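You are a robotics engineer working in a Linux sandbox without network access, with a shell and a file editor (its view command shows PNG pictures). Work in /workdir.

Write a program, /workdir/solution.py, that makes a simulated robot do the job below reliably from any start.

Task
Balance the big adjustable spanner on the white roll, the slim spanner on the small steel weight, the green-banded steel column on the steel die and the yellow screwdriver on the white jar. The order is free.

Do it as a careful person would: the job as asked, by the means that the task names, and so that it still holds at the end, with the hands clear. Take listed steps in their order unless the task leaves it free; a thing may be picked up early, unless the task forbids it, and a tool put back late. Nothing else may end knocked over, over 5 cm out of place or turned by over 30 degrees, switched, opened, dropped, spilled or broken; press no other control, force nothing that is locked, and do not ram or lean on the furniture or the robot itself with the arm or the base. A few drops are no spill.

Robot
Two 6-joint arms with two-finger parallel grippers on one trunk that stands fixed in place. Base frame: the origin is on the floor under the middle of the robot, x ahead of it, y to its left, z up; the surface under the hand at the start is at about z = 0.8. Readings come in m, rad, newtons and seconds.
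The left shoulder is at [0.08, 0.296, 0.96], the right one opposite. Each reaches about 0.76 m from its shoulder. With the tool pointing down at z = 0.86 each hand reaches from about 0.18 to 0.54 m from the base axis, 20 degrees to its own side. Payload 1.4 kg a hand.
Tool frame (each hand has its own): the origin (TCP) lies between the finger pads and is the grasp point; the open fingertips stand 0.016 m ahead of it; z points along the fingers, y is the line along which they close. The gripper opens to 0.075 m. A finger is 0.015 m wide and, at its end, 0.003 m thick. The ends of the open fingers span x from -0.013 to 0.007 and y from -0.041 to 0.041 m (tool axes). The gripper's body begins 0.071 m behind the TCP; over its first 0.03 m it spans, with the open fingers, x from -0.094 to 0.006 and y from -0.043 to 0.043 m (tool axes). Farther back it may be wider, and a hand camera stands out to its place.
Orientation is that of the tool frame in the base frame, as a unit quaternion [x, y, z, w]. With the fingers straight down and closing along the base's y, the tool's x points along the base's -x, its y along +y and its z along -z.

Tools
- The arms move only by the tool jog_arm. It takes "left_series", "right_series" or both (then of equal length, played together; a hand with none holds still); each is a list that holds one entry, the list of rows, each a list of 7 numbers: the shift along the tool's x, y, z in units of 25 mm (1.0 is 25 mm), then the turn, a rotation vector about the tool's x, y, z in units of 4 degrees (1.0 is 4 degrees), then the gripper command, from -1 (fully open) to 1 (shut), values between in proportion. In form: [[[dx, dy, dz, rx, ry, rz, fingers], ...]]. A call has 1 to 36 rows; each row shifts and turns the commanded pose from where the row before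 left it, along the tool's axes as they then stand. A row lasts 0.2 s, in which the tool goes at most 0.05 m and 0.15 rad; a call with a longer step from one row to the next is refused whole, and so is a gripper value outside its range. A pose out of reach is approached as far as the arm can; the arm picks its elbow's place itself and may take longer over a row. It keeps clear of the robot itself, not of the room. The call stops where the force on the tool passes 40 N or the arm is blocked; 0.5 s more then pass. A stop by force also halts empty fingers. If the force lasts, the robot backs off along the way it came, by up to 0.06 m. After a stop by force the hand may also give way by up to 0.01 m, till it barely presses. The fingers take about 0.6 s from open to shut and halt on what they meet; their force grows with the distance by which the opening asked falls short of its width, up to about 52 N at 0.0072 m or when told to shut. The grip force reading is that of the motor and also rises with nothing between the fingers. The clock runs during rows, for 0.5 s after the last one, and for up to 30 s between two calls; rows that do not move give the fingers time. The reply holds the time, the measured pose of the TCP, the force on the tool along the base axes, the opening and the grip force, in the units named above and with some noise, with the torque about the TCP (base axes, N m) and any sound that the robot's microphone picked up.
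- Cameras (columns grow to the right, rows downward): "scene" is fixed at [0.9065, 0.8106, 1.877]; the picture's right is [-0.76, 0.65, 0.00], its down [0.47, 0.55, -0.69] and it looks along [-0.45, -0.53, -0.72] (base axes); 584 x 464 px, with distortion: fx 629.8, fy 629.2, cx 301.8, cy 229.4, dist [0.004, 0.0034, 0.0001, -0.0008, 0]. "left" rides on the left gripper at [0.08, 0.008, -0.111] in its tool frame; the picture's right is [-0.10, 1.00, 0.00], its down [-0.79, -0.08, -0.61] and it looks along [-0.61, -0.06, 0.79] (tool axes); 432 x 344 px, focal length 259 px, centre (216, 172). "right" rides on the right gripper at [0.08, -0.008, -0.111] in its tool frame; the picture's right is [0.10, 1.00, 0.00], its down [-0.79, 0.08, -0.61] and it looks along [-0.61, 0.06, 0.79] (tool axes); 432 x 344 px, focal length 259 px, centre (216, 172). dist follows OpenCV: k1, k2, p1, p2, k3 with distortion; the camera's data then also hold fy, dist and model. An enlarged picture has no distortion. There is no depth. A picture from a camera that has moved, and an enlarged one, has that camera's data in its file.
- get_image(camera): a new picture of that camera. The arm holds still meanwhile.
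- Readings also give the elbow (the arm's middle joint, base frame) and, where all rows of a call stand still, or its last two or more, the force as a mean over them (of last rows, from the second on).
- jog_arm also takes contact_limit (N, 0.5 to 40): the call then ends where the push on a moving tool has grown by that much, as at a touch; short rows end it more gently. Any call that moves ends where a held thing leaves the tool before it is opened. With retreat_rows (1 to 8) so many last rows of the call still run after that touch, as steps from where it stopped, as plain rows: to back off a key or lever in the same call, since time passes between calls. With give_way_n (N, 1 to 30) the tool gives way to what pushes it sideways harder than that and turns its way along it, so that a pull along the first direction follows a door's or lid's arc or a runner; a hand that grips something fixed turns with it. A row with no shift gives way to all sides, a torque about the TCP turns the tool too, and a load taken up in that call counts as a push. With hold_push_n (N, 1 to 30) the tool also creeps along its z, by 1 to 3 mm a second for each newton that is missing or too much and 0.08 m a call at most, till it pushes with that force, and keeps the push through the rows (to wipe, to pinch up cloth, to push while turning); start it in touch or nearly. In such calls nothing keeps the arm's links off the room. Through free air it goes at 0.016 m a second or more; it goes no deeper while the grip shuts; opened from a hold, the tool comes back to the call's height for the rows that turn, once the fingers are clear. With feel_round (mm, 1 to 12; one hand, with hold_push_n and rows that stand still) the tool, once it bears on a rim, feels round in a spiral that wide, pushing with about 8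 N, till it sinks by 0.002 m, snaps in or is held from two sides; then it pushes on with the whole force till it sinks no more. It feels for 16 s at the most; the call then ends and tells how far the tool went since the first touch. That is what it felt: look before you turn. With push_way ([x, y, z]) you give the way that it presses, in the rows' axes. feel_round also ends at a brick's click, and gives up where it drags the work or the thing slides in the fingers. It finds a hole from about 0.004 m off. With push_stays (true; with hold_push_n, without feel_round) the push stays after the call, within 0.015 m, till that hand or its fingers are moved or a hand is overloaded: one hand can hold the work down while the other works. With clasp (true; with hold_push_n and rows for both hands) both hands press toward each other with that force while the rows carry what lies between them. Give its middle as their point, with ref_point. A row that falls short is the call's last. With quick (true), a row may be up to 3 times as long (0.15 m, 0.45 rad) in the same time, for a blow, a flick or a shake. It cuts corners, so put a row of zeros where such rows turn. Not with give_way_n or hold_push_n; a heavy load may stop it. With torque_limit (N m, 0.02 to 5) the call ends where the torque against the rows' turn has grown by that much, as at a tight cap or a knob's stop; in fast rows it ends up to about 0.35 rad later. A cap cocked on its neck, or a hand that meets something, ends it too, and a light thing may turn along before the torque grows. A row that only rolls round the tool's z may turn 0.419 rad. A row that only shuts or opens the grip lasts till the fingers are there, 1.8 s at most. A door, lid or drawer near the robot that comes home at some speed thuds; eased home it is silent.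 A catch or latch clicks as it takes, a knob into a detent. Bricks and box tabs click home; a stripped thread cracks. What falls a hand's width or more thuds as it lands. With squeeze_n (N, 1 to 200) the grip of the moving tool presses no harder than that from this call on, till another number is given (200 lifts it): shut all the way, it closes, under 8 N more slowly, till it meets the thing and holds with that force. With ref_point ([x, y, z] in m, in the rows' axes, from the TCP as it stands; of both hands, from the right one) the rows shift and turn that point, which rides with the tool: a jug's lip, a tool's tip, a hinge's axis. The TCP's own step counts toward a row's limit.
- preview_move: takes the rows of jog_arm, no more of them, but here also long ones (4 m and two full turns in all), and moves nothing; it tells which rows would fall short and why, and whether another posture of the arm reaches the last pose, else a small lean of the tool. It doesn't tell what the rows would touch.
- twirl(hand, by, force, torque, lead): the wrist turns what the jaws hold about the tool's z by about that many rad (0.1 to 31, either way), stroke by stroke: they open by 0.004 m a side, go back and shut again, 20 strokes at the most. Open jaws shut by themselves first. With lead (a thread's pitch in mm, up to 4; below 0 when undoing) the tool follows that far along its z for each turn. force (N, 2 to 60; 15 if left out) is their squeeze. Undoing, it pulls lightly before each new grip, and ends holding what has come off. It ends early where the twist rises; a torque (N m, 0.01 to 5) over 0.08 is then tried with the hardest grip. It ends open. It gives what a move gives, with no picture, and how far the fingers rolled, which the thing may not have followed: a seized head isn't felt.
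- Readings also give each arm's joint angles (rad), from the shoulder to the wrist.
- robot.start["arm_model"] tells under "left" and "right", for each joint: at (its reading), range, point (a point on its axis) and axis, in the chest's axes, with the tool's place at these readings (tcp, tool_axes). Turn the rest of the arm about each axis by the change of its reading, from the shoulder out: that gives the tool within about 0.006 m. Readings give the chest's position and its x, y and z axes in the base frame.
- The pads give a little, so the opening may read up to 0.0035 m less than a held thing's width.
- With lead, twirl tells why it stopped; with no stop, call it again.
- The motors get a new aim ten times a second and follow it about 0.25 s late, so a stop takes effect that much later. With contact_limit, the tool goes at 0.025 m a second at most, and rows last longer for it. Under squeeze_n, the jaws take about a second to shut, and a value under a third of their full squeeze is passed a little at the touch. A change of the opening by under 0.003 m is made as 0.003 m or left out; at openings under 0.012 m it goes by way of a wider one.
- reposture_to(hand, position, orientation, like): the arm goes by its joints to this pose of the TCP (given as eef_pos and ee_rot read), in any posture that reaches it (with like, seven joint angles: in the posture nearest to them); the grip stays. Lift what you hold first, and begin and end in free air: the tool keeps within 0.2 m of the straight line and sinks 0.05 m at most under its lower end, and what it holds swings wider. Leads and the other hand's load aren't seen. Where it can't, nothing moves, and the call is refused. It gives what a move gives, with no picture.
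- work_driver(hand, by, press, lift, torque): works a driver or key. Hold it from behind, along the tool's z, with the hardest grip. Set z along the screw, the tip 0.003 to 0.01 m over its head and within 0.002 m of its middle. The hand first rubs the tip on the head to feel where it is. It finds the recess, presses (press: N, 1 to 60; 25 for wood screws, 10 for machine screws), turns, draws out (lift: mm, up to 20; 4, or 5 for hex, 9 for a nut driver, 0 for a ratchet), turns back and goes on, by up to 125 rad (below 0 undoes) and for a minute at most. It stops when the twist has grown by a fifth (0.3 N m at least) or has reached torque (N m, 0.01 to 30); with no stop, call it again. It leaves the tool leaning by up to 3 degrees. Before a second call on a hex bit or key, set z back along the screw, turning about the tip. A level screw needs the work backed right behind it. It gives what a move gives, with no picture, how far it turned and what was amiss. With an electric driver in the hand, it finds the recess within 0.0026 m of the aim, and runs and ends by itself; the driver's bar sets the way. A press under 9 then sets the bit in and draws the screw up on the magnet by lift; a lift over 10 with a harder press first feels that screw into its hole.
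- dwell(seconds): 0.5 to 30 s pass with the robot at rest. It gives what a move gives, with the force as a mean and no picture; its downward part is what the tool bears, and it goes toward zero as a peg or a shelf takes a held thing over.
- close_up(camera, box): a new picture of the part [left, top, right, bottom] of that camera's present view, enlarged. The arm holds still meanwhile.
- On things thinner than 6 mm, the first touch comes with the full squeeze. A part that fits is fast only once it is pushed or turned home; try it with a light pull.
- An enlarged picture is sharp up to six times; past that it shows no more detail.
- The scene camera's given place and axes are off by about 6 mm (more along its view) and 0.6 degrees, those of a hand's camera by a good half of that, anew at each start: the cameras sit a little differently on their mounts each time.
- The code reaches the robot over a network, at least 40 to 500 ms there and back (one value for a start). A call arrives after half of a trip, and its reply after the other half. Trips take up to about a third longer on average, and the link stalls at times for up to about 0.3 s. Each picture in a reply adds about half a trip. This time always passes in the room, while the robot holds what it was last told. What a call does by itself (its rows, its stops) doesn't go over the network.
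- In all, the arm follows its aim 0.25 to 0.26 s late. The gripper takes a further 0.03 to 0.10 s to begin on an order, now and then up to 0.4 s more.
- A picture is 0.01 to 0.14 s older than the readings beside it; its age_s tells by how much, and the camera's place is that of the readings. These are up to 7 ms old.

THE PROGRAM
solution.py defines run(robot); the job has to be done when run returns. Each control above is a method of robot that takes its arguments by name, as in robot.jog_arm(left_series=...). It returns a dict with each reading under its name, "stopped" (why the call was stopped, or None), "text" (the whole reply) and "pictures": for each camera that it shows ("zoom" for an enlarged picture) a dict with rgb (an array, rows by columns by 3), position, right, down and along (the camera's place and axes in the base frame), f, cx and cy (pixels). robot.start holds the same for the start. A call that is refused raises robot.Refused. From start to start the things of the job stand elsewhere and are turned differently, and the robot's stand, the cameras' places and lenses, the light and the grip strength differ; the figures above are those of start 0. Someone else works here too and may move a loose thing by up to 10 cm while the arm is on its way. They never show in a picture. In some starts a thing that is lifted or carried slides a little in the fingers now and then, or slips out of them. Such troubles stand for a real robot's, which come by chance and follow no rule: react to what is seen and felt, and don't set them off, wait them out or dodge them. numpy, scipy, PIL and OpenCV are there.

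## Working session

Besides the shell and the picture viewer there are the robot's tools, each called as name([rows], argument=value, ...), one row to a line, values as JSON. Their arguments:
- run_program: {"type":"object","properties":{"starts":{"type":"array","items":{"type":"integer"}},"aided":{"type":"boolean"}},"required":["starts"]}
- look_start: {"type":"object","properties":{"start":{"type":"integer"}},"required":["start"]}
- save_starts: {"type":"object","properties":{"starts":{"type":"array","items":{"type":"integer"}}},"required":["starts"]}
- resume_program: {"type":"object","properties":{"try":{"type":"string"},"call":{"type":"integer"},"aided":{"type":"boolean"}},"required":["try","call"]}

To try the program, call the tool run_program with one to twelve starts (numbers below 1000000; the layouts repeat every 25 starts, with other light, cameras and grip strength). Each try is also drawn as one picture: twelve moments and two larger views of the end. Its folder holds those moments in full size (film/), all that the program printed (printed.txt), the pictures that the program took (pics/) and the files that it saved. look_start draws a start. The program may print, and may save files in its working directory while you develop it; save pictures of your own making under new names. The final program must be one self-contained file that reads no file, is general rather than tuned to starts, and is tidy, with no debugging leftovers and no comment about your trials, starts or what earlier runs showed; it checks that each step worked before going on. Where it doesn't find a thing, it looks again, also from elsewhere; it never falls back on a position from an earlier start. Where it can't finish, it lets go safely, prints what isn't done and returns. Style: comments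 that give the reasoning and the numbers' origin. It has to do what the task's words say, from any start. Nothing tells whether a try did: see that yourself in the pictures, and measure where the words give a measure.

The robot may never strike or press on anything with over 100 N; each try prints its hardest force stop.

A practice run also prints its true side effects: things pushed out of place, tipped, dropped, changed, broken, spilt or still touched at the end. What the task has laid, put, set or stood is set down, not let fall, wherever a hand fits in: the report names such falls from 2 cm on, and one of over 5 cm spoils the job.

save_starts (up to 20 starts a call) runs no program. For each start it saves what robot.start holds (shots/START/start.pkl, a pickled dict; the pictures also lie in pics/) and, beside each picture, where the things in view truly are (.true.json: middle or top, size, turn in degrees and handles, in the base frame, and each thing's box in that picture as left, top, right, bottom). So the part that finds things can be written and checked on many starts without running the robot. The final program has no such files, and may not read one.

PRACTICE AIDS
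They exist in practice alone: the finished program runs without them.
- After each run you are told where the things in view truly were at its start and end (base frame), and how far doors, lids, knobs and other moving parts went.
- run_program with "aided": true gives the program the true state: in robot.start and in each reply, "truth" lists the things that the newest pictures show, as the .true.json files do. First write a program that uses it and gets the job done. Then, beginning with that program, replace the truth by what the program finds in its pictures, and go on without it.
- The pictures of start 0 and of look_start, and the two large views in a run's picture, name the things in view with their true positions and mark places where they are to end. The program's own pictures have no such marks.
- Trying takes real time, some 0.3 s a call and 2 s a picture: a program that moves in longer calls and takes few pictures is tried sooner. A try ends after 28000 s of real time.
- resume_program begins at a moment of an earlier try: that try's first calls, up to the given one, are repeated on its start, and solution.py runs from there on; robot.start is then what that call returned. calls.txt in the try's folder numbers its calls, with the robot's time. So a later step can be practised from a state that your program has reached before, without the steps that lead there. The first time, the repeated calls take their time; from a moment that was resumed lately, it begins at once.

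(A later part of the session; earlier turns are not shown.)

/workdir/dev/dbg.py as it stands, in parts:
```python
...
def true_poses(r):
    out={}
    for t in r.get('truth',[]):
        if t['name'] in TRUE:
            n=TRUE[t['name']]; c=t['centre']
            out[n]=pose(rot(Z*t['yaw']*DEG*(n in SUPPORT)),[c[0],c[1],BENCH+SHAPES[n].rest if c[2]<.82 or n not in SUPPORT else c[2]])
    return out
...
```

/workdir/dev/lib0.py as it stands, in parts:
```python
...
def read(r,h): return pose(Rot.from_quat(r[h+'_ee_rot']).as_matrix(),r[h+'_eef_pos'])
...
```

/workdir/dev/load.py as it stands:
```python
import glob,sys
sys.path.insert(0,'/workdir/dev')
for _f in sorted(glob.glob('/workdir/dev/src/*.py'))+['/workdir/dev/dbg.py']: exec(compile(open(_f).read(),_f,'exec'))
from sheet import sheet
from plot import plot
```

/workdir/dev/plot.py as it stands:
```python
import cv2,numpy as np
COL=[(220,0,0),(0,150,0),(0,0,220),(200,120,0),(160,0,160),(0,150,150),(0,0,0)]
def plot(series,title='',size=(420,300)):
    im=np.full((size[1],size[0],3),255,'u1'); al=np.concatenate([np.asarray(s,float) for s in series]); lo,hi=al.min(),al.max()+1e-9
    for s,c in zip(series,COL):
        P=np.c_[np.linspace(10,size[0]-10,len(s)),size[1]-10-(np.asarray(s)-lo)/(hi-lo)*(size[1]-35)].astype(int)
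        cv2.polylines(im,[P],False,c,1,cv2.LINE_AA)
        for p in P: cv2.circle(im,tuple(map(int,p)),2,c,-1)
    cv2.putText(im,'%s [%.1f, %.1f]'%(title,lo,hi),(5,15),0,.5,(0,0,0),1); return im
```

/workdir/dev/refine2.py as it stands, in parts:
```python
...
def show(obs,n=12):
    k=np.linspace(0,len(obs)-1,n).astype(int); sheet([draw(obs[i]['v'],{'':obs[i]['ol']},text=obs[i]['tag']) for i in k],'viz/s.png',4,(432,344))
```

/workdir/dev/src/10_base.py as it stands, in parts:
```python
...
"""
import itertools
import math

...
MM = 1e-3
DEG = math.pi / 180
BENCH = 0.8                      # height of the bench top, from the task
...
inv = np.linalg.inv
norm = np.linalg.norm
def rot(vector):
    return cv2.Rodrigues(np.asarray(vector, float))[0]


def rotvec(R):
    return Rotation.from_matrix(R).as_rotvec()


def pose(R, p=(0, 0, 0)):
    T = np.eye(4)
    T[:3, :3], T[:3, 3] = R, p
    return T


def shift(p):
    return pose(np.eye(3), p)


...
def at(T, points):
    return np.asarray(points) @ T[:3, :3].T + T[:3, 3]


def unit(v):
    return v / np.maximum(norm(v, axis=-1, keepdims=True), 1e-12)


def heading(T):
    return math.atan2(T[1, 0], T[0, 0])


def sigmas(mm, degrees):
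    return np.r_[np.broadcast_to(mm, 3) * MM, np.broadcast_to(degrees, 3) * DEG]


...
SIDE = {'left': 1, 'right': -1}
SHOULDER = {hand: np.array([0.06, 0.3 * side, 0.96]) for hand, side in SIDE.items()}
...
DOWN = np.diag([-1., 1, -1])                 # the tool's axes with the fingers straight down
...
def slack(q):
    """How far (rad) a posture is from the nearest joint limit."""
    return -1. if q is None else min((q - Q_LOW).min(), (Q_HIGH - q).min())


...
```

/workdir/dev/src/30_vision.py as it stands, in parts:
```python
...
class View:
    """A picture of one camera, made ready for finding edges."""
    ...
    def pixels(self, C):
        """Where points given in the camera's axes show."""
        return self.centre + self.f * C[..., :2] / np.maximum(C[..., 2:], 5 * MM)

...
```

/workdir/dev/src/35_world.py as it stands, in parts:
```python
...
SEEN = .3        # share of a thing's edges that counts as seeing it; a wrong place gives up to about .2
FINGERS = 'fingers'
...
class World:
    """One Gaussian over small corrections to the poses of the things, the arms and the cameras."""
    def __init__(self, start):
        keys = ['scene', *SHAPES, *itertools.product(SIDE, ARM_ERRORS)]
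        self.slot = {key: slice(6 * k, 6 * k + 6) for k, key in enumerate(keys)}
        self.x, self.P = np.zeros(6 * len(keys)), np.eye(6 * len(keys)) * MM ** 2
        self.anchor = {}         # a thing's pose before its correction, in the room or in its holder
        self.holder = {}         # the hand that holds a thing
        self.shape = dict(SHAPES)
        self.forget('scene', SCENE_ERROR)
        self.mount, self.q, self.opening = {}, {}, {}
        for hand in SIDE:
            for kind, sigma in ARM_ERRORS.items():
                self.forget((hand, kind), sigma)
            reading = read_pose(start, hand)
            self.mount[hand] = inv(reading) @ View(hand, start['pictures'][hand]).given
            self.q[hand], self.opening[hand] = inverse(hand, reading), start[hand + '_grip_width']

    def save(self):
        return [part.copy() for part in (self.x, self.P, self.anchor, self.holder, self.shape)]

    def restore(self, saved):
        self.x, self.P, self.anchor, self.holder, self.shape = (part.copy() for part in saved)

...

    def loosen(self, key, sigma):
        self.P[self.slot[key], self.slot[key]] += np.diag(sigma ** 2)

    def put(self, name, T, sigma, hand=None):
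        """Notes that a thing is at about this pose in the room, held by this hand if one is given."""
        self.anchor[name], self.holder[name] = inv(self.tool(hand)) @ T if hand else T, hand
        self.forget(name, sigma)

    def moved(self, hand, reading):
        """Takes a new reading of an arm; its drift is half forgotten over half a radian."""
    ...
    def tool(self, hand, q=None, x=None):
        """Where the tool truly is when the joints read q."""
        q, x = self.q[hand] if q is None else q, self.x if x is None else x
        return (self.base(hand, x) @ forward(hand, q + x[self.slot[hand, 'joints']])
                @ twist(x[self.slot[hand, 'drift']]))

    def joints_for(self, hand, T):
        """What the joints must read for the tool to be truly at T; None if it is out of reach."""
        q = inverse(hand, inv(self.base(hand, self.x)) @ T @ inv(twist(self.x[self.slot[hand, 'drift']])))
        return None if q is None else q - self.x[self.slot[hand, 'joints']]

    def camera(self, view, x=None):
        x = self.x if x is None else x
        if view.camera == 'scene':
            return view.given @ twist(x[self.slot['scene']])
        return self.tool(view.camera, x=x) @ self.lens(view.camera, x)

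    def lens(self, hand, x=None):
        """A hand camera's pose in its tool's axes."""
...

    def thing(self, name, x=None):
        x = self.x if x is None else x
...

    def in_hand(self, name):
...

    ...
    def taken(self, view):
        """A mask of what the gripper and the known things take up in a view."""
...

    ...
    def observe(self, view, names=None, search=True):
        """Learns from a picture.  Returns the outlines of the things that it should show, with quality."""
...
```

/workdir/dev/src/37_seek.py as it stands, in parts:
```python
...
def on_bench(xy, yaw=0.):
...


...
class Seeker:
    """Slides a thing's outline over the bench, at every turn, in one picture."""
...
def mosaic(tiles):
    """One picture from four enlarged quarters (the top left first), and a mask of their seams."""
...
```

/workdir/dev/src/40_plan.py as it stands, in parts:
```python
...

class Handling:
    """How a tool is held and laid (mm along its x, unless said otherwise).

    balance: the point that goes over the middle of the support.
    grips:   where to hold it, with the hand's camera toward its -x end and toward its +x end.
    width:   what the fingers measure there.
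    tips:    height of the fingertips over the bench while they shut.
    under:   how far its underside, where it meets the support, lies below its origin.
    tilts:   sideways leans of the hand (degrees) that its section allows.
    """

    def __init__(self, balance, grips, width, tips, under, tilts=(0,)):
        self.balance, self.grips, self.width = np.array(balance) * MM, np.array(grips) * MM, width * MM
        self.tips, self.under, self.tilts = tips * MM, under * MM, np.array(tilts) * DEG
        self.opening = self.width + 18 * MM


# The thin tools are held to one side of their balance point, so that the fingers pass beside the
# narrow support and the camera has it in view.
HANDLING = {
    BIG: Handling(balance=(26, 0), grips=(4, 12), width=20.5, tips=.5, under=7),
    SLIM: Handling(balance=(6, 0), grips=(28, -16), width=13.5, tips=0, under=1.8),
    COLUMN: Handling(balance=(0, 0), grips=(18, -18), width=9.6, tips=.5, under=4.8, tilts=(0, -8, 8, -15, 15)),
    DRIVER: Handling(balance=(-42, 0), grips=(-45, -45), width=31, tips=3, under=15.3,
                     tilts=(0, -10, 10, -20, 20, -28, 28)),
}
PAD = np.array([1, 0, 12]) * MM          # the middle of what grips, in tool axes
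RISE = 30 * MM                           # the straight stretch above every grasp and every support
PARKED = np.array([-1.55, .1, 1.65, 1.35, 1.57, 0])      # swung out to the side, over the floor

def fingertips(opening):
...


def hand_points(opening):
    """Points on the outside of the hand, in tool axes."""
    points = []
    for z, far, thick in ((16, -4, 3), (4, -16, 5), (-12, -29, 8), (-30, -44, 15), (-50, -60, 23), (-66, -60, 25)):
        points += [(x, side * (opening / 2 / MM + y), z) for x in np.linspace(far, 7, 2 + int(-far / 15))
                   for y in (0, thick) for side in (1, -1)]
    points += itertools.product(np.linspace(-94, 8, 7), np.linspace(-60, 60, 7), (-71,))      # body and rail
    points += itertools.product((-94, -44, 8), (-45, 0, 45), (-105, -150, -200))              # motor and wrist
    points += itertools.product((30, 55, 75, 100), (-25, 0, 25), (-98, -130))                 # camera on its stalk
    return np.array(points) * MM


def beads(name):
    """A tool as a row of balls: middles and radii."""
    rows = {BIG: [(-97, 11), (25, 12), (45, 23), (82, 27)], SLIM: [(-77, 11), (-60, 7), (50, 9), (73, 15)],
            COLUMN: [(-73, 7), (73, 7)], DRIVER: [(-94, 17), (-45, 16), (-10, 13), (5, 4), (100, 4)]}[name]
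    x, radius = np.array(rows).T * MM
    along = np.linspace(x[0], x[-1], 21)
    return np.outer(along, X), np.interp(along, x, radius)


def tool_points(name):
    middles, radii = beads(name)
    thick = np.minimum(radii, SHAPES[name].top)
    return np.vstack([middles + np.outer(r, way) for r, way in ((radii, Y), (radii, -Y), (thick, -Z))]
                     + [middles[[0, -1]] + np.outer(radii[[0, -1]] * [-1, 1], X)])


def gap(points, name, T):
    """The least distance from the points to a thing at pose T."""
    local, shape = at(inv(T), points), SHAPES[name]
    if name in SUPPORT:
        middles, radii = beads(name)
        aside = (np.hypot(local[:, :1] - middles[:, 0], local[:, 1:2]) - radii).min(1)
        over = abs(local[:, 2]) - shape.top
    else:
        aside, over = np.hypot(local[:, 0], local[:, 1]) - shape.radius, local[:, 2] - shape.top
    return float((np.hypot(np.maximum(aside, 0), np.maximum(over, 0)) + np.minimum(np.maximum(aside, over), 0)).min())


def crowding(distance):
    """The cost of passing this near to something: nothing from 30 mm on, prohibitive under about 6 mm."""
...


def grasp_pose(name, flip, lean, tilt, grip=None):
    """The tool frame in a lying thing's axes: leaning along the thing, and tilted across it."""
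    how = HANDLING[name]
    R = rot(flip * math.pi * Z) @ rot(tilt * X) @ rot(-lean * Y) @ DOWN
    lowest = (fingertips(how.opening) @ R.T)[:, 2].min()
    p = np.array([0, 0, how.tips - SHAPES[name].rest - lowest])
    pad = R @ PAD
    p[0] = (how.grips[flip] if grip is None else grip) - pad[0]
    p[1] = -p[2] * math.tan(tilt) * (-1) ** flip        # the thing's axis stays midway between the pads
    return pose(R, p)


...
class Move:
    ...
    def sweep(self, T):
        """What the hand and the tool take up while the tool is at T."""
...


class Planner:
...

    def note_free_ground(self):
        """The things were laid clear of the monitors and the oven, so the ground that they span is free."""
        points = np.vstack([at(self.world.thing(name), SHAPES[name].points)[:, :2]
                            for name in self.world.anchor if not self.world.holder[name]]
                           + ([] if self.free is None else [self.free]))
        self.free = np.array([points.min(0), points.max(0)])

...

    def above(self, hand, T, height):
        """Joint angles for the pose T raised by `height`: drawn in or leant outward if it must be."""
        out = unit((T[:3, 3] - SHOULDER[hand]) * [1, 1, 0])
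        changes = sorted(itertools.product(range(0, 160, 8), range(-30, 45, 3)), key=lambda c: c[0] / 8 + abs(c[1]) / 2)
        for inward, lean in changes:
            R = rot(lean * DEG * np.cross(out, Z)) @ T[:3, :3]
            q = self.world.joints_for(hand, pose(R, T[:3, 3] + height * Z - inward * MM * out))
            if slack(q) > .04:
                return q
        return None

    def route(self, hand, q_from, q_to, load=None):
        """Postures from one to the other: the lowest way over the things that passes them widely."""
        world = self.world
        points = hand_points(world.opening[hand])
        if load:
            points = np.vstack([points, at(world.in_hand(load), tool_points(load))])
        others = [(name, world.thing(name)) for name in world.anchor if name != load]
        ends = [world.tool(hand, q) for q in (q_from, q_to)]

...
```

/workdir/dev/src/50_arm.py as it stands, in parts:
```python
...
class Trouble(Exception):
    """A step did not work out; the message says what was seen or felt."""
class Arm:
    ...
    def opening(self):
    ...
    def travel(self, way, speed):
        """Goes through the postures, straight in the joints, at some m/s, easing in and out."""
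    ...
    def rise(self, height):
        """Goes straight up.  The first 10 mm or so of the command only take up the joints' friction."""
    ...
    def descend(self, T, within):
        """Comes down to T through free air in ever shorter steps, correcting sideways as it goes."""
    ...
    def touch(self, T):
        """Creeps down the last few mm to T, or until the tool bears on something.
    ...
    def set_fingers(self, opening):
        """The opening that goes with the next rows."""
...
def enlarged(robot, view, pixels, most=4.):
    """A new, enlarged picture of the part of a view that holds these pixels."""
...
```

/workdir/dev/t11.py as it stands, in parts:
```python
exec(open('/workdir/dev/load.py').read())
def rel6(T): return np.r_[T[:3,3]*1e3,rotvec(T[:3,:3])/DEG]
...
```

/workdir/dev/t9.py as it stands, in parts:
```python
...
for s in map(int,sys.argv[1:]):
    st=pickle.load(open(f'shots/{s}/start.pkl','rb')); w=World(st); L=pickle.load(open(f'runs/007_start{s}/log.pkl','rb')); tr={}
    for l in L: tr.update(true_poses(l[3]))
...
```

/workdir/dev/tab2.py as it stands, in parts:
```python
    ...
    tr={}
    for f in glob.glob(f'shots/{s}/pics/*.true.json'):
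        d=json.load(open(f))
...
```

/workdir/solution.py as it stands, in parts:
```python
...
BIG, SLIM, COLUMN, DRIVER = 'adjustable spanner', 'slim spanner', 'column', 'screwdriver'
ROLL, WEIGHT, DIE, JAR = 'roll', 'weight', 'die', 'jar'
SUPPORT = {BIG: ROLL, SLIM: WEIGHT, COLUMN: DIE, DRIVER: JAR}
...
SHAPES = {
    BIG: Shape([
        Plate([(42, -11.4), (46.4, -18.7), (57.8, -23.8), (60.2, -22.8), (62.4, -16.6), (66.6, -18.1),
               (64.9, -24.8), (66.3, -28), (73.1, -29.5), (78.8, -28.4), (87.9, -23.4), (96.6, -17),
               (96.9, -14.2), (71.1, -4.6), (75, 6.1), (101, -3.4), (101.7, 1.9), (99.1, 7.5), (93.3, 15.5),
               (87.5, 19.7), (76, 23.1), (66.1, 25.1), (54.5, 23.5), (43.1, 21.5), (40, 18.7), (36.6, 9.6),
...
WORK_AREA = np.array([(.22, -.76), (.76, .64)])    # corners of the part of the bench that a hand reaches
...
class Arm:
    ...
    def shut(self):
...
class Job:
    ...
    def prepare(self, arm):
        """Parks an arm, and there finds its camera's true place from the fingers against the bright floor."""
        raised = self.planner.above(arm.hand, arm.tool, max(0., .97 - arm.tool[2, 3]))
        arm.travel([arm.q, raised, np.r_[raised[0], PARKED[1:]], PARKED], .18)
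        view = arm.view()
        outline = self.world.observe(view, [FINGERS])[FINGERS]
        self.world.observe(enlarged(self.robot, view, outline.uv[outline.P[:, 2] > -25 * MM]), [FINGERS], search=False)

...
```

```bash
cd /workdir; python - <<'E'
p='dev/src/40_plan.py'; s=open(p).read()
a=s.index('class Handling:'); b=s.index("PAD = np.array")
s=s[:a]+'''class Handling:
    """How a tool is held and laid (mm along its x, unless said otherwise).

    balance: the point that goes over the middle of the support.
    grips:   where it may be held, and at what cost: with the hand's camera toward its -x end, and its +x end.
    width:   what the fingers measure there.
    tips:    height of the fingertips over its underside while they shut.
    under:   how far below its origin it meets the support.
    tilts:   sideways leans of the hand (degrees) that its section allows.
    """

    def __init__(self, balance, grips, width, tips, under, tilts=(0,)):
        self.balance, self.width, self.tips, self.under = balance * MM, width * MM, tips * MM, under * MM
        self.grips = [(flip, x * MM, cost) for flip in (0, 1) for x, cost in grips[flip].items()]
        self.tilts, self.opening = np.array(tilts) * DEG, self.width + 18 * MM


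# The thin tools are best held beyond their balance point: the fingers then pass beside the narrow
# support, and the camera has it in view.  The other grips are for tight places and long reaches.
HANDLING = {
    BIG: Handling(24, ({4: 0, -15: 2, -35: 5}, {12: 0, -10: 2, -35: 5}), width=20.5, tips=1.5, under=6.5),
    SLIM: Handling(7, ({28: 0, -17: 2, 42: 3, -35: 4}, {-14: 0, 31: 2, -32: 3}), width=13.5, tips=0, under=1.8),
    COLUMN: Handling(0, ({18: 0, -18: 3, 38: 3}, {-18: 0, 18: 3, -38: 3}), width=12, tips=1.5, under=7,
                     tilts=(0, -8, 8, -15, 15)),
    DRIVER: Handling(-30, ({-50: 0, -65: 2, -85: 5},) * 2, width=31, tips=4, under=15.5,
                     tilts=(0, -10, 10, -20, 20, -28, 28)),
}
'''+s[b:]
a=s.index('def grasp_pose('); b=s.index("    def note_free_ground")
s=s[:a]+'''def grasp_pose(name, flip, grip, lean, tilt):
    """The tool frame in a lying thing's axes: leaning along the thing, and tilted across it."""
    how = HANDLING[name]
    R = rot(flip * math.pi * Z) @ rot(tilt * X) @ rot(-lean * Y) @ DOWN
    z = how.tips - SHAPES[name].rest - (fingertips(how.opening) @ R[2]).min()
    # The thing's axis stays midway between the pads.
    return pose(R, [grip - R[0] @ PAD, -z * math.tan(tilt) * (-1) ** flip, z])


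def squared(name, grasp):
    """The hand's pose in a tool's axes once the pads have shut on it: flat flanks turn to meet them."""
    across = grasp[:3, 1]
    goal = unit(across * [0, 1, name == DRIVER])
    T = pose(rot(np.cross(across, goal)), np.zeros(3)) @ shift(-grasp[0, 3] * X) @ grasp
    return shift(grasp[0, 3] * X - goal * (goal @ T[:3, 3])) @ T


def resting_pose(name, support, yaw):
    """A tool lying level on its support, which stands at the pose `support`."""
    how = HANDLING[name]
    top = support[:3, 3] + (SHAPES[SUPPORT[name]].top + how.under) * Z
    return pose(rot(yaw * Z), top) @ shift(-how.balance * X)


Hold = collections.namedtuple('Hold', 'cost hand grasp held')       # the hand's pose before and after it shuts
Move = collections.namedtuple('Move', 'cost name hold end final')   # to the support if final, else to the bench


class Planner:
    def __init__(self, world):
        self.world = world
        self.ground = np.zeros((0, 2), 'f4')     # outline of the stretch of bench on which the things were found

'''+s[b:]
a=s.index("    def note_free_ground"); b=s.index("    def above(")
s=s[:a]+'''    def note_free_ground(self, name):
        """The things were laid clear of the monitors and the oven, so the ground that they span is free."""
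        points = at(self.world.thing(name), SHAPES[name].points)[:, :2].astype('f4')
        self.ground = cv2.convexHull(np.vstack([self.ground, points]))[:, 0]

    def trespass(self, points):
        """The cost of reaching out beyond that ground; there is open floor on the robot's side."""
        if not len(self.ground):
            return 0.
        low, high = self.ground.min(0), self.ground.max(0)
        x, y = points[points[:, 0] > low[0], :2].T
        return (max(0., np.r_[0, x - high[0], y - high[1], low[1] - y].max() - 20 * MM) / (40 * MM)) ** 2

    def strain(self, hand, T):
        """The cost of working at T: the arm is least exact near its limits and needs room to correct."""
        least = slack(self.world.joints_for(hand, T))
        if least > .04:
            least = min(least, slack(self.world.joints_for(hand, shift(RISE * Z) @ T)))
        return math.inf if least <= .04 else (max(0., .3 - least) / .2) ** 2

    def squeeze(self, points, others):
        """The cost of taking up these points among the other things."""
        return self.trespass(points) + sum(crowding(gap(points, other, self.world.thing(other))) for other in others)

    def holds(self, name, T=None):
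        """The ways to hold a tool, cheapest first; with T, those in which it can be taken up from there."""
        how, found = HANDLING[name], []
        points = hand_points(how.opening)
        for (flip, grip, cost), lean, tilt in itertools.product(how.grips, np.arange(-20, 45, 5) * DEG, how.tilts):
            grasp = grasp_pose(name, flip, grip, lean, tilt)
            cost += (lean / DEG / (30 if lean > 0 else 15)) ** 2 + (tilt / DEG / (18 if name == DRIVER else 10)) ** 2
            for hand in SIDE:
                extra = 0 if T is None else self.strain(hand, T @ grasp)
                if T is not None and extra < math.inf:
                    height = at(T @ grasp, points)[:, 2] - BENCH
                    extra += crowding(height[points[:, 2] < -40 * MM].min()) + max(0., -height.min() / MM - 2)
                found.append(Hold(cost + extra, hand, grasp, squared(name, grasp)))
        return sorted((hold for hold in found if hold.cost < math.inf), key=lambda hold: hold.cost)

    def moves(self, name, start, holds, others):
        """The best ways to bring a tool from `start` (if given) to its support, each ending at a different turn."""
        support, best, least = self.world.thing(SUPPORT[name]), {}, math.inf
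        points = hand_points(HANDLING[name].opening)
        for hold in holds:
            if hold.cost > least + 4:
                break
            if norm(support[:2, 3] - SHOULDER[hold.hand][:2]) > .74:
                continue
            cost = hold.cost + (0 if start is None else self.squeeze(at(start @ hold.grasp, points), others))
            for yaw in np.arange(0, 360, 10) * DEG:
                end, bound = resting_pose(name, support, yaw), best[yaw].cost if yaw in best else least + 4
                total = cost + self.strain(hold.hand, end @ hold.held) if cost < bound else math.inf
                if total < bound:
                    total += self.squeeze(sweep(name, end, hold.held), set(others) - {SUPPORT[name]})
                if total < bound:
                    best[yaw], least = Move(total, name, hold, end, True), min(least, total)
        return sorted(best.values(), key=lambda move: move.cost)[:24]

    def stopover(self, name, start, holds):
        """The best way to lay a tool on the bench, where some hand can take it on to its support."""
        others = set(self.world.anchor) - {name}
        points = hand_points(HANDLING[name].opening)
        if start is not None:
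            holds = sorted((hold._replace(cost=hold.cost + self.squeeze(at(start @ hold.grasp, points), others))
                            for hold in holds), key=lambda hold: hold.cost)[:8]
        onward = self.moves(name, None, self.holds(name), others) if SUPPORT[name] in others else []
        options = []
        # Both hands reach this part of the bench, and the pen, the mouse and the keyboard lie beyond it.
        for x, y, yaw in itertools.product(np.arange(.36, .54, .03), np.arange(-.42, .33, .03), np.arange(0, 360, 30) * DEG):
            end = on_bench((x, y), yaw) @ lie(SHAPES[name])
            body = at(end, tool_points(name))
            if min(cv2.pointPolygonTest(self.ground, p.tolist(), True) for p in body[-2:, :2]) < -20 * MM:
                continue
            cost, hold = min(((hold.cost + self.strain(hold.hand, end @ hold.held), hold) for hold in holds), key=lambda o: o[0])
            if cost < math.inf:
                options.append((cost + self.squeeze(body, others) + 4 * norm(end[:2, 3] - self.world.thing(name)[:2, 3]), hold, end))
        best = None
        for cost, hold, end in sorted(options, key=lambda option: option[0])[:300]:
            cost += self.squeeze(at(end @ hold.held, points), others)
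            cost += min([30.] + [move.cost + self.strain(move.hold.hand, end @ move.hold.grasp) for move in onward])
            if best is None or cost < best.cost:
                best = Move(cost, name, hold, end, False)
        return best

    def next_move(self, names):
        """The first move of the cheapest order, counting how each tool is in the others' way before and after."""
        lying = {name: self.world.thing(name) for name in names}
        holds = {name: self.holds(name, lying[name]) for name in names}
        moves = {name: self.moves(name, lying[name], holds[name], set(self.world.anchor) - set(names)) for name in names}
        easy = [name for name in names if moves[name] and moves[name][0].cost < AWKWARD]
        if easy:
            return self.best_order({name: moves[name] for name in easy}, set(names) - set(easy))
        options = [move for name in names for move in moves[name][:1]]
        options += [self.stopover(name, lying[name], holds[name]) for name in names if holds[name]]
        return min((move for move in options if move and move.cost < RECKLESS),
                   key=lambda move: move.cost + 3 * (not move.final), default=None)

    def best_order(self, moves, others):
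        names = list(moves)
        sweeps = {name: [np.vstack([sweep(name, self.world.thing(name), move.hold.grasp), sweep(name, move.end, move.hold.held)])
                         for move in moves[name]] for name in names}

        def spread(table, *axes):
            """Lays a table of costs along its tools' axes of the table of all choices."""
            table = np.array(table).transpose(np.argsort([names.index(name) for name in axes]))
            return table.reshape([len(moves[name]) if name in axes else 1 for name in names])

        def passing(name, other):
            return np.array([crowding(gap(points, other, self.world.thing(other))) for points in sweeps[name]])

        before = {}              # what it costs to do a before b
        for a, b in itertools.permutations(names, 2):
            placed = [[crowding(gap(points, a, move.end) - 10 * MM) for points in sweeps[b]] for move in moves[a]]
            before[a, b] = spread(passing(a, b), a) + spread(placed, a, b)
        alone = sum(spread(sum((passing(name, other) for other in others), np.array([move.cost for move in moves[name]])), name)
                    for name in names)
        options = []
        for order in itertools.permutations(names):
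            # The column is the easiest to upset, so it is best left till late.
            total = alone + sum(before[pair] + .3 * (pair[0] == COLUMN) for pair in itertools.combinations(order, 2))
            choice = np.unravel_index(total.argmin(), total.shape)
            options.append((total.min(), [moves[name][choice[names.index(name)]] for name in order]))
        self.last = min(options, key=lambda option: option[0])
        return self.last[1][0]

'''+s[b:]
s=s.replace('''def gap(points, name, T):''','''def sweep(name, T, grasp):
    """What a tool at T and the open hand at it take up."""
    return np.vstack([at(T @ grasp, hand_points(HANDLING[name].opening)), at(T, tool_points(name))])


def gap(points, name, T):''')
s=s.replace("def hand_points(opening):","@functools.lru_cache(maxsize=64)\ndef hand_points(opening):").replace("def beads(name):","@functools.lru_cache\ndef beads(name):").replace("def tool_points(name):","@functools.lru_cache\ndef tool_points(name):")
s=s.replace('''PARKED = ''','''AWKWARD, RECKLESS = 8, 45                # costs from which a move is avoided, and not made at all
PARKED = ''')
a=s.index("    def route(")
s=s[:a]+'''    def viewpoint(self, hand, T, height, aside=0.):
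        """Joint angles at that height over the pose T, from where the camera has T in view above the fingertips."""
        for lean in sorted(range(-45, 50, 5), key=abs):
            R = T[:3, :3] @ rot(lean * DEG * Y)
            sight = R @ rot(-20 * DEG * Y) @ Z
            if sight[2] < -.6:
                q = self.world.joints_for(hand, pose(R, T[:3, 3] + height * sight / sight[2] + aside * R[:, 1]))
                if slack(q) > .08:
                    return q
        return self.above(hand, T, height)

    def route(self, hand, q_from, q_to, load, least):
        """Postures from one to the other: the lowest way, from the height `least` up, that passes the things widely."""
        world = self.world
        points = hand_points(world.opening[hand])
        if load:
            points = np.vstack([points, at(world.in_hand(load), tool_points(load))])
        others = [(name, world.thing(name)) for name in world.anchor if name != load]
        ends = [world.tool(hand, q) for q in (q_from, q_to)]

        def risk(q):
            T = world.tool(hand, q)
            P = at(T, points)
            nearest = min([P[:, 2].min() - BENCH] + [gap(P, name, T) for name, T in others])
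            # A tool is not carried toward the bench's front edge, lest it slip there.
            brink = max(0., min(end[0, 3] for end in ends) - T[0, 3]) / (10 * MM) if load else 0
            return crowding(nearest) + self.trespass(P) + brink

        allowed, options = max(risk(q_from), risk(q_to)), [(math.inf, [q_from, q_to])]
        for level, tuck in itertools.product([least] + [z for z in np.arange(.86, 1.03, .02) if z > least], (0, .5, 1)):
            via = [q if T[2, 3] >= level else self.above(hand, T, level - T[2, 3]) for q, T in zip((q_from, q_to), ends)]
            if any(q is None for q in via):
                continue
            middle = (via[0] + via[1]) / 2
            middle[1:4] += tuck * (PARKED - middle)[1:4]
            way = [q_from, via[0], middle, via[1], q_to]
            worst = max(risk(a + (b - a) * t) for a, b in zip(way, way[1:])
                        for t in np.linspace(0, 1, 2 + int(abs(b - a).max() / .05)))
            options.append((max(worst - allowed, 0) + 4 * (level - least) * (level > ends[0][2, 3]) + .2 * tuck, way))
            if options[-1][0] == 0:
                break
        return min(options, key=lambda option: option[0])[1]


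'''
open(p,'w').write(s)
p='dev/src/10_base.py'; s=open(p).read()
s=s.replace("import itertools\n","import collections\nimport functools\nimport itertools\n")
open(p,'w').write(s)
p='dev/src/35_world.py'; s=open(p).read()
s=s.replace('''    def loosen(self, key, sigma):
        self.P[self.slot[key], self.slot[key]] += np.diag(sigma ** 2)
''','''    def loosen(self, key, sigma, pivot=(0, 0, 0)):
        """Allows for a further shift, and a turn about the pivot."""
        A = np.diag(sigma)
        A[:3, 3:] = np.cross(pivot, A[3:, 3:]).T
        self.P[self.slot[key], self.slot[key]] += A @ A.T
''')
open(p,'w').write(s)
E
cat > dev/src/55_eyes.py <<'E'
# ---------------------------------------------------------------------------------------------
# Keeping track of the things.

CLEAR = .42      # share of a thing's edges beyond which no other thing is mistaken for it
# What is allowed for before each look (mm and degrees, in the thing's axes): first a little, so
# that a slightly wrong fit does not stick, then more if the thing is not seen clearly.
ON_BENCH = sigmas((2, 2, 0), (0, 0, 1)), sigmas((7, 7, 0), (0, 0, 3))
RAISED = sigmas((2, 2, 1), (.5, 1, 1)), sigmas((6, 6, 3), (2, 4, 4))
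IN_HAND = sigmas((1.5, .1, .5), (.1, 1, .2)), sigmas((12, .3, 3), (.5, 10, 1))


class Eyes:
    def __init__(self, robot, world):
        self.robot, self.world = robot, world
        self.handled = set()     # tools that have been lifted, and so may have fallen anyhow

    def overview(self):
        """The scene, twice as sharp as in one picture, and a mask of the seams between its quarters."""
        width, height = self.robot.start['pictures']['scene']['rgb'].shape[1::-1]
        tiles = [self.robot.close_up(camera='scene', box=[u, v, u + width // 2, v + height // 2])['pictures']['zoom']
                 for v in (0, height // 2) for u in (0, width // 2)]
        picture, seams = mosaic(tiles)
        return View('scene', picture), seams

    def closer(self, view, names):
        """An enlarged picture of the named things in a view, or None if they are outside it."""
        outlines = self.world.outlines(view, names, self.world.x)
        if not outlines:
            return None
        if view.camera == 'scene':       # the overview counts twice as many pixels as the camera
            whole = View('scene', self.robot.start['pictures']['scene'])
            return enlarged(self.robot, whole, whole.pixels(np.vstack([o.C for o in outlines.values()])), 6)
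        return enlarged(self.robot, view, np.vstack([o.uv for o in outlines.values()]))

    def allow(self, name, much):
        world = self.world
        if world.holder[name]:
            world.loosen(name, IN_HAND[much], at(inv(world.in_hand(name)), PAD))
        else:
            flat = world.thing(name)[2, 3] < BENCH + SHAPES[name].rest + 4 * MM
            world.loosen(name, (ON_BENCH if flat else RAISED)[much])

    def check(self, view, names):
        """Learns from a view, fitting the named things afresh.  Gives the outlines of all that it should show."""
        world = self.world
        for name in names:
            self.allow(name, 0)
        outlines = world.observe(view)
        for name in names:
            if name in outlines and outlines[name].quality < CLEAR:
                saved = world.save()
                self.allow(name, 1)
                again = world.observe(view, [name]).get(name)
                if again and again.quality > max(outlines[name].quality, SEEN) + .07:
                    outlines[name] = again
                else:
                    world.restore(saved)
        return outlines

    def confirm(self, view, name, T, doubt):
        """Tries in an enlarged picture whether a thing is at about T, and notes it if so.

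        A spanner's straight middle fits just as well end for end or face down, so all these are tried.
        """
        world, before = self.world, self.world.save()
        world.put(name, T, doubt)
        closer = self.closer(view, [name])
        shapes = [SHAPES[name]] + [TURNED_OVER[name]] * (name in TURNED_OVER and name in self.handled)
        best = CLEAR, None
        for shape, turn in itertools.product(shapes if closer else [], (0, math.pi)[:1 + (name in TURNED_OVER)]):
            world.restore(before)
            world.shape[name] = shape
            world.put(name, T @ pose(rot(turn * Z)), doubt)
            outline = world.observe(closer, [name]).get(name)
            if outline and outline.shown > .4 and outline.quality > best[0]:
                best = outline.quality, world.save()
        world.restore(before)
        return best

    def search(self, view, name, area, blind=0):
        """Seeks a thing in the part of a view that no known thing explains.  True if it is found."""
        world = self.world
        seeker = Seeker(world, view, area, world.taken(view) | blind)
        yaws = np.arange(0, 180 if name == COLUMN else 360, 3) * DEG if name in SUPPORT else [0.]
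        shape, handled = SHAPES[name], name in self.handled
        shapes = [shape] + [TURNED_OVER[name]] * (name in TURNED_OVER and handled)
        # A thing is likeliest to lie flat.  A fallen tool may also lean on something, or lie on its support.
        rounds = [([lie(shape)], sigmas((4, 4, 1 if handled else .3), (1, 1, 2) if handled else (.3, .3, 2)))]
        if handled:
            leaning = [lie(shape, sign * pitch * DEG) for pitch in (10, 20, 30, 42) for sign in (1, -1)]
            rounds.append((leaning + [lie(shape, 0, SHAPES[SUPPORT[name]].top)], sigmas((5, 5, 4), (5, 5, 3))))
        best = CLEAR, None
        for lies, doubt in rounds:
            places = [place for s, lying in itertools.product(shapes, lies) for place in seeker.places(s, lying, yaws, 3)]
            for score, T in sorted(places, key=lambda place: -place[0])[:3]:
                if score > SEEN and best[0] < .55:
                    best = max(best, self.confirm(view, name, T, doubt), key=lambda result: result[0])
            if best[0] >= .55:
                break
        if best[1]:
            world.restore(best[1])
        return bool(best[1])


E
cat > dev/src/60_job.py <<'E'
# ---------------------------------------------------------------------------------------------
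# The job.

OVER_ALL = .95   # a height of the TCP at which the fingers clear even the screwdriver on its jar
# The most striking things are sought first; what they cover then cannot mislead the search for the rest.
FINDING_ORDER = JAR, DRIVER, ROLL, DIE, BIG, COLUMN, SLIM, WEIGHT


class Missing(Trouble):
    def __init__(self, name):
        super().__init__('the %s is not seen where it was' % name)
        self.name = name


class Job:
    def __init__(self, robot):
        self.robot, self.world = robot, World(robot.start)
        self.eyes, self.planner = Eyes(robot, self.world), Planner(self.world)
        self.arms = {hand: Arm(robot, self.world, hand) for hand in SIDE}
        self.last_seen = {}      # the last pose of each thing that is not known now

    def go(self, arm, q, least=0.):
        if q is None:
            raise Trouble('a pose is out of the %s arm\'s reach' % arm.hand)
        arm.travel(self.planner.route(arm.hand, arm.q, q, arm.load, least), .1 if arm.load else .18)

    def park(self, arm):
        if abs(arm.q - PARKED).max() > .15:
            self.go(arm, PARKED, OVER_ALL)

    def prepare(self, arm):
        """Parks an arm, and there finds its camera's true place from the fingers against the bright floor."""
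        raised = self.planner.above(arm.hand, arm.tool, max(0., .97 - arm.tool[2, 3]))
        arm.travel([arm.q, raised, np.r_[raised[0], PARKED[1:]], PARKED], .18)
        view = arm.view()
        outline = self.world.observe(view, [FINGERS])[FINGERS]
        self.world.observe(enlarged(self.robot, view, outline.uv[outline.P[:, 2] > -25 * MM]), [FINGERS], search=False)

    # -- Looking

    def look(self, arm, names, closely=None):
        """Makes sure through a hand's camera that the named things, and those near them, are where expected."""
        world, view = self.world, arm.view()
        outlines = self.eyes.check(view, names)
        quality = {name: outline.quality for name, outline in outlines.items()}
        closer = self.eyes.closer(view, closely or names)
        if closer:
            for name, outline in world.observe(closer, search=False).items():
                quality[name] = max(quality.get(name, 0), outline.quality)
        for name in names:
            if quality.get(name, 0) < SEEN:
                raise Missing(name)
        for name, outline in outlines.items():
            near = norm(world.thing(name)[:2, 3] - arm.tool[:2, 3]) < .15
            if near and outline.shown > .6 and quality[name] < .18:
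                raise Missing(name)

    def lose(self, name):
        if name in self.world.anchor:
            self.last_seen[name] = self.world.thing(name)
            del self.world.anchor[name]

    def find(self, name, view, area=WORK_AREA, blind=0):
        """Seeks a thing in a view: first where it was last, then all over the area."""
        if name in self.last_seen:
            _, found = self.eyes.confirm(view, name, self.last_seen[name], RAISED[0] if self.high(name) else ON_BENCH[0] + sigmas(.3, .3))
            if found:
                self.world.restore(found)
        if name in self.world.anchor or self.eyes.search(view, name, area, blind):
            self.planner.note_free_ground(name)

    def high(self, name):
        return self.last_seen[name][2, 3] > BENCH + 25 * MM

    def scan(self, name):
        """Takes the hands' cameras over the bench, for a thing that is hidden from the scene camera."""
        spots = [np.array(spot) for spot in itertools.product((.56, .38), (.15, -.1, .4, -.35, -.58))]
        if name in self.last_seen:
            last = self.last_seen[name][:2, 3]
            spots = [last] + sorted(spots, key=lambda spot: norm(spot - last))
        for spot in spots:
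            arm, other = (self.arms[hand] for hand in sorted(SIDE, key=lambda hand: norm(spot - SHOULDER[hand][:2])))
            out = spot - SHOULDER[arm.hand][:2]
            self.park(other)
            arm.set_fingers(75 * MM)
            self.go(arm, self.planner.viewpoint(arm.hand, on_bench(spot, math.atan2(out[1], out[0])) @ pose(DOWN), .19), OVER_ALL)
            view = arm.view()
            self.world.observe(view)
            for missing in FINDING_ORDER:
                if missing not in self.world.anchor:
                    self.find(missing, view, np.array([spot - .2, spot + .2]))
            if name in self.world.anchor:
                break
        self.park(arm)

    def inspect(self):
        """With the hands clear, checks on every thing, and finds those that are not known."""
        for arm in self.arms.values():
            self.park(arm)
        view, seams = self.eyes.overview()
        outlines = self.eyes.check(view, list(self.world.anchor))
        for name in FINDING_ORDER:
            if name not in outlines or outlines[name].quality < CLEAR:
                self.lose(name)
        for name in FINDING_ORDER:
            if name not in self.world.anchor:
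                self.find(name, view, blind=seams)
        for name in FINDING_ORDER:
            if name not in self.world.anchor:
                self.scan(name)

    def balanced(self, name):
        """Whether the tool was last seen lying level, at the height of its support's top and across it."""
        world, support = self.world, SUPPORT[name]
        if name not in world.anchor or support not in world.anchor or world.holder[name]:
            return False
        T = world.thing(name)
        x, y, z = (inv(resting_pose(name, world.thing(support), heading(T))) @ T)[:3, 3]
        return math.hypot(x, y) < SHAPES[support].radius + 5 * MM and abs(z) < 10 * MM and abs(T[2, 0]) < .17

    # -- Handling

    def pick(self, move):
        arm, name, world, how = self.arms[move.hold.hand], move.name, self.world, HANDLING[move.name]

        def grasp(up):
            return shift(up * Z) @ world.thing(name) @ move.hold.grasp

        arm.set_fingers(how.opening)
        self.go(arm, self.planner.viewpoint(arm.hand, grasp(0), .14), OVER_ALL)
        self.look(arm, [name])
        self.go(arm, self.planner.viewpoint(arm.hand, grasp(0), .07))
        self.look(arm, [name])
        self.go(arm, self.planner.above(arm.hand, grasp(0), RISE + 12 * MM))
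        for up in RISE, 8 * MM:
            arm.descend(grasp(up), 1.5 * MM)
            self.look(arm, [name])
        # The slim spanner is so thin that the fingertips have to feel for the bench.
        arm.touch(grasp(-2 * MM if name == SLIM else 0))
        arm.grip(0)
        if abs(arm.opening - how.width) > 5 * MM:
            raise Trouble('the fingers shut to %.0f mm at the %s' % (arm.opening / MM, name))
        self.eyes.handled.add(name)
        held = squared(name, inv(world.thing(name)) @ arm.tool)
        world.put(name, arm.tool @ inv(held), sigmas((1, .4, 1), (.5, 1, .7)), arm.hand)
        arm.load = name
        self.look(arm, [name])
        arm.rise(RISE - 5 * MM)

    def release(self, arm):
        """Opens, first a little so that the tool is still fenced in, and goes straight up."""
        name = arm.load
        arm.grip(arm.opening + 7 * MM)
        self.world.put(name, self.world.thing(name), sigmas((1.5, 1.5, 1.5), (3, 2.5, 1.5)))
        arm.load = None
        arm.grip(HANDLING[name].opening + 4 * MM)
        arm.rise(2 * SHAPES[name].rest + 20 * MM)

    def place(self, arm, yaw):
        name, world, support = arm.load, self.world, SUPPORT[arm.load]

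        def resting(up):
            return shift(up * Z) @ resting_pose(name, world.thing(support), yaw) @ inv(world.in_hand(name))

        def miss():
            return norm((resting(0) - arm.tool)[:2, 3])

        # The held tool would hide a narrow support, so the first look at it is from one side.
        aside = 25 * MM * np.sign(world.lens(arm.hand)[1, 3]) * (name in (SLIM, COLUMN))
        self.go(arm, self.planner.viewpoint(arm.hand, resting(0), 35 * MM, aside), resting(20 * MM)[2, 3])
        self.look(arm, [name, support], [support])
        self.go(arm, self.planner.above(arm.hand, resting(0), RISE))
        arm.descend(resting(16 * MM), 1.5 * MM)
        self.look(arm, [name, support], [support])
        # The die's top, the smallest, is 5 mm in radius; this leaves more than half of each top in hand.
        allowed = {BIG: 5, SLIM: 3, COLUMN: 2, DRIVER: 4}[name] * MM
        for _ in range(4):
            arm.descend(resting(6 * MM), .4 * allowed)
            self.look(arm, [name, support], [support])
            if miss() > allowed:
                arm.descend(resting(5 * MM), .4 * allowed)
            arm.touch(resting(-2.5 * MM))
            self.look(arm, [name, support], [support])
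            if miss() < allowed and arm.tool[2, 3] < resting(5 * MM)[2, 3]:
                break
            arm.rise(14 * MM)
        else:
            raise Trouble('the %s does not come to rest over the %s' % (name, support))
        self.release(arm)
        self.go(arm, self.planner.viewpoint(arm.hand, resting_pose(name, world.thing(support), yaw) @ inv(world.thing(name)) @ arm.tool, 25 * MM))
        self.look(arm, [name, support])

    def lay_down(self, arm, end):
        name, world = arm.load, self.world

        def lying(up):
            return shift(up * Z) @ end @ inv(world.in_hand(name))

        self.go(arm, self.planner.above(arm.hand, lying(0), RISE))
        self.eyes.check(arm.view(), [name])
        arm.descend(lying(8 * MM), 3 * MM)
        arm.touch(lying(-6 * MM))
        self.release(arm)

    def hold(self, arm):
        held = inv(self.world.in_hand(arm.load))
        return Hold(0., arm.hand, held, held)

    def carry_out(self, move):
        arm, name, world = self.arms[move.hold.hand], move.name, self.world
        self.pick(move)
        if not move.final:
            return self.lay_down(arm, move.end)
        for _ in range(3):
            try:
                return self.place(arm, heading(move.end))
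            except Missing as missing:
                if not arm.load or missing.name == name:
                    raise
                # Something has been moved.  It is sought with the tool still in hand, and the way planned anew.
                arm.rise(max(0., world.thing(SUPPORT[name])[2, 3] + SHAPES[SUPPORT[name]].top + .045 - arm.tool[2, 3]))
                self.lose(missing.name)
                last = self.last_seen[missing.name][:2, 3]
                area = np.array([last - .13, last + .13])
                self.find(missing.name, arm.view(), area)
                if missing.name not in world.anchor:
                    view, seams = self.eyes.overview()
                    self.find(missing.name, view, area, seams)
                if missing.name not in world.anchor:
                    raise
                moves = self.planner.moves(name, None, [self.hold(arm)], set(world.anchor) - {name})
                if not moves or moves[0].cost > AWKWARD:
                    raise
                move = min(moves, key=lambda move: move.cost + norm(rotvec(move.end[:3, :3].T @ world.thing(name)[:3, :3])))
        raise Trouble('the things round the %s keep changing' % SUPPORT[name])

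    def free_hand(self, arm):
        """Lays down whatever a hand still holds, and brings the hand up clear of the things."""
        if arm.load and arm.opening > 6 * MM:
            try:
                arm.rise(15 * MM)
                move = self.planner.stopover(arm.load, None, [self.hold(arm)])
                if move:
                    self.lay_down(arm, move.end)
            except Trouble as trouble:
                print(trouble)
        if arm.load:
            self.lose(arm.load)
            arm.load = None
        if arm.fingers > .99 and arm.opening > 2 * MM:
            arm.grip(arm.opening + 12 * MM)
        arm.rise(min(45 * MM, OVER_ALL - arm.tool[2, 3]))

    def run(self):
        for arm in self.arms.values():
            self.prepare(arm)
        attempts = collections.Counter()
        while True:
            self.inspect()
            todo = [name for name in SUPPORT if not self.balanced(name)]
            ready = [name for name in todo if {name, SUPPORT[name]} <= set(self.world.anchor) and attempts[name] < 7]
            move = self.planner.next_move(ready) if ready else None
            if move is None:
                return todo
            attempts[move.name] += 1
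            try:
                self.carry_out(move)
            except Trouble as trouble:
                print('%s: %s' % (move.name, trouble))
                self.free_hand(self.arms[move.hold.hand])


def run(robot):
    todo = Job(robot).run()
    for name in todo:
        print('Not done: the %s is not balanced on the %s.' % (name, SUPPORT[name]))
    if not todo:
        print('All four tools were seen balanced on their supports, with the hands clear.')
E
cat > dev/t10.py <<'E'
exec(open('dev/load.py').read())
import json
def desc(m):
    g=m.hold.grasp; z=g[:3,2]; fl=int(g[0,0]>0); return '%s %s f%d g%3d l%3d t%3d %.1f%s'%(m.name[:3],m.hold.hand[0],fl,at(g,PAD)[0]*1e3,round(math.asin(z[0])/DEG*(-1)**fl),round(math.atan2(z[1],-z[2])/DEG),m.cost,'' if m.final else ' RELAY %s'%(m.end[:2,3]*1e3))
for s in map(int,sys.argv[1:]):
    st=pickle.load(open(f'shots/{s}/start.pkl','rb')); w=World(st); tr={}
    for f in glob.glob(f'shots/{s}/pics/*.true.json'):
        d=json.load(open(f)); tr.update(true_poses({'truth':d if isinstance(d,list) else d['things']}))
    p=Planner(w)
    for n,T in tr.items(): w.put(n,T,sigmas(1,1)); p.note_free_ground(n)
    t=time.time(); todo=list(SUPPORT); out=[]
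    while todo and len(out)<6:
        m=p.next_move(todo)
        if m is None: out.append('NONE'); break
        out.append(desc(m)); w.put(m.name,m.end,sigmas(1,1))
        if m.final: todo.remove(m.name)
    print('%2d %.0fs'%(s,time.time()-t),' | '.join(out),flush=True)
E
export OMP_NUM_THREADS=1; (python dev/t10.py 0 1 2 3 4 5 6 7 8 9 10 11 12 > /tmp/a.txt 2>&1 &  python dev/t10.py 13 14 15 16 17 18 19 20 21 22 23 24 > /tmp/b.txt 2>&1; wait); cat /tmp/a.txt /tmp/b.txt
```

```text
 0 6s scr l f1 g-50 l 15 t  0 0.5 | sli l f1 g-13 l -5 t  0 0.4 | col r f0 g 18 l 40 t  0 2.3 | adj r f0 g  4 l 20 t  0 0.5
 1 6s adj r f0 g  4 l  0 t  0 0.1 | scr l f0 g-50 l  0 t 10 0.3 | sli l f0 g 28 l  0 t  0 0.2 | col r f0 g 18 l 40 t  0 2.0
 2 5s adj r f0 g  4 l 10 t  0 0.6 | scr l f1 g-50 l 15 t-10 1.1 | sli l f0 g 28 l  0 t  0 0.0 | col r f1 g-18 l 40 t  0 3.4
 3 6s adj r f1 g 12 l  0 t  0 0.0 | scr l f1 g-50 l  5 t  0 0.0 | col r f1 g-18 l 35 t  0 2.3 | sli l f1 g-14 l 30 t  0 1.0
 4 6s adj r f1 g 11 l 25 t  0 1.2 | sli r f0 g 28 l  5 t  0 0.0 | scr l f0 g-50 l  5 t 20 1.8 | col r f1 g-18 l 10 t  0 0.1
 5 7s adj r f0 g  4 l 10 t  0 0.1 | scr l f1 g-50 l  5 t 10 0.6 | sli r f1 g-14 l 10 t  0 0.1 | col r f0 g 18 l  5 t  8 1.0
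 6 5s adj r f1 g 12 l  0 t  0 0.0 | sli l f0 g 28 l 10 t  0 0.1 | scr l f0 g-50 l 10 t  0 0.8 | col r f0 g 18 l 15 t  0 0.4
 7 4s adj r f0 g  4 l  0 t  0 0.0 | sli r f0 g 28 l 30 t  0 1.4 | scr l f0 g-50 l 10 t-10 3.1 | col r f1 g-18 l 15 t  0 0.4
 8 5s adj r f0 g  4 l 10 t  0 0.1 | scr l f0 g-50 l  5 t 28 2.4 | sli r f0 g 28 l  0 t  0 0.2 | col r f0 g 18 l 15 t  0 0.2
 9 8s adj r f0 g  4 l  0 t  0 0.0 | sli l f1 g-14 l 15 t  0 0.4 | scr l f1 g-50 l  5 t  0 0.0 | col r f0 g 18 l 25 t  0 1.4
10 8s adj r f0 g  4 l  5 t  0 0.1 | sli l f0 g 28 l  0 t  0 0.0 | scr l f1 g-50 l  5 t-10 0.5 | col r f1 g-18 l  5 t  0 0.1
11 7s adj r f0 g  4 l 10 t  0 0.1 | sli l f1 g-14 l 30 t  0 1.0 | scr l f0 g-50 l -5 t 10 0.4 | col l f0 g 18 l 35 t -8 2.0
12 6s adj r f1 g 12 l  0 t  0 0.0 | scr l f1 g-50 l 15 t  0 0.5 | sli l f1 g-14 l 25 t  0 0.8 | col r f0 g 18 l 15 t -8 1.0
13 8s adj r f0 g  4 l 10 t  0 0.3 | sli r f1 g-14 l 15 t  0 0.2 | scr r f0 g-50 l 30 t  0 1.2 | col r f0 g 18 l 10 t  0 0.1
14 4s adj r f1 g 12 l  5 t  0 1.4 | scr l f1 g-50 l 25 t  0 0.7 | sli l f0 g-17 l 35 t  0 3.4 | col r f1 g-18 l 35 t  0 1.5
15 6s scr l f0 g-50 l 25 t-20 3.7 | sli r f1 g-13 l  0 t  0 0.2 | col r f0 g 18 l 30 t  0 1.0 | adj r f1 g 12 l  0 t  0 0.0
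16 7s adj r f0 g  4 l  0 t  0 0.0 | scr r f0 g-50 l 25 t  0 1.2 | sli r f1 g-14 l 20 t  0 0.6 | col r f0 g 18 l 25 t  0 0.7
17 6s adj r f0 g  4 l  0 t  0 0.0 | scr l f1 g-50 l 25 t  0 0.7 | sli l f0 g 28 l  0 t  0 0.0 | col r f1 g-18 l 30 t  0 1.5
18 4s adj r f1 g 12 l  5 t  0 0.0 | sli r f0 g 28 l 25 t  0 0.7 | scr l f1 g-50 l 40 t 20 3.4 | col r f1 g-18 l 15 t  0 0.8
19 5s adj r f1 g 12 l  0 t  0 0.0 | scr l f1 g-50 l 30 t-20 2.7 | sli l f0 g 28 l -5 t  0 0.6 | col r f0 g 18 l 10 t  0 0.1
20 10s adj r f1 g 12 l  0 t  0 0.0 | sli l f0 g 28 l 20 t  0 0.4 | scr l f0 g-50 l  5 t  0 0.1 | col r f1 g-18 l 20 t  0 0.6
21 5s adj r f1 g 12 l 20 t  0 0.5 | scr l f1 g-50 l 15 t-10 1.0 | sli l f1 g-13 l  0 t  0 0.0 | col r f1 g-18 l 30 t  0 1.0
22 6s adj r f0 g  4 l  0 t  0 0.0 | sli r f0 g 28 l  0 t  0 0.3 | scr l f1 g-50 l 40 t-10 2.1 | col r f1 g-18 l -5 t  0 1.1
23 7s adj r f1 g 12 l  0 t  0 0.0 | sli l f0 g 28 l 20 t  0 0.5 | scr l f1 g-50 l  0 t  0 1.2 | col r f0 g 18 l  0 t  0 0.4
24 6s adj r f0 g  4 l  0 t  0 0.0 | sli l f1 g-14 l 35 t  0 1.6 | scr l f0 g-50 l 20 t  0 0.5 | col r f0 g 18 l 10 t  0 0.1
```

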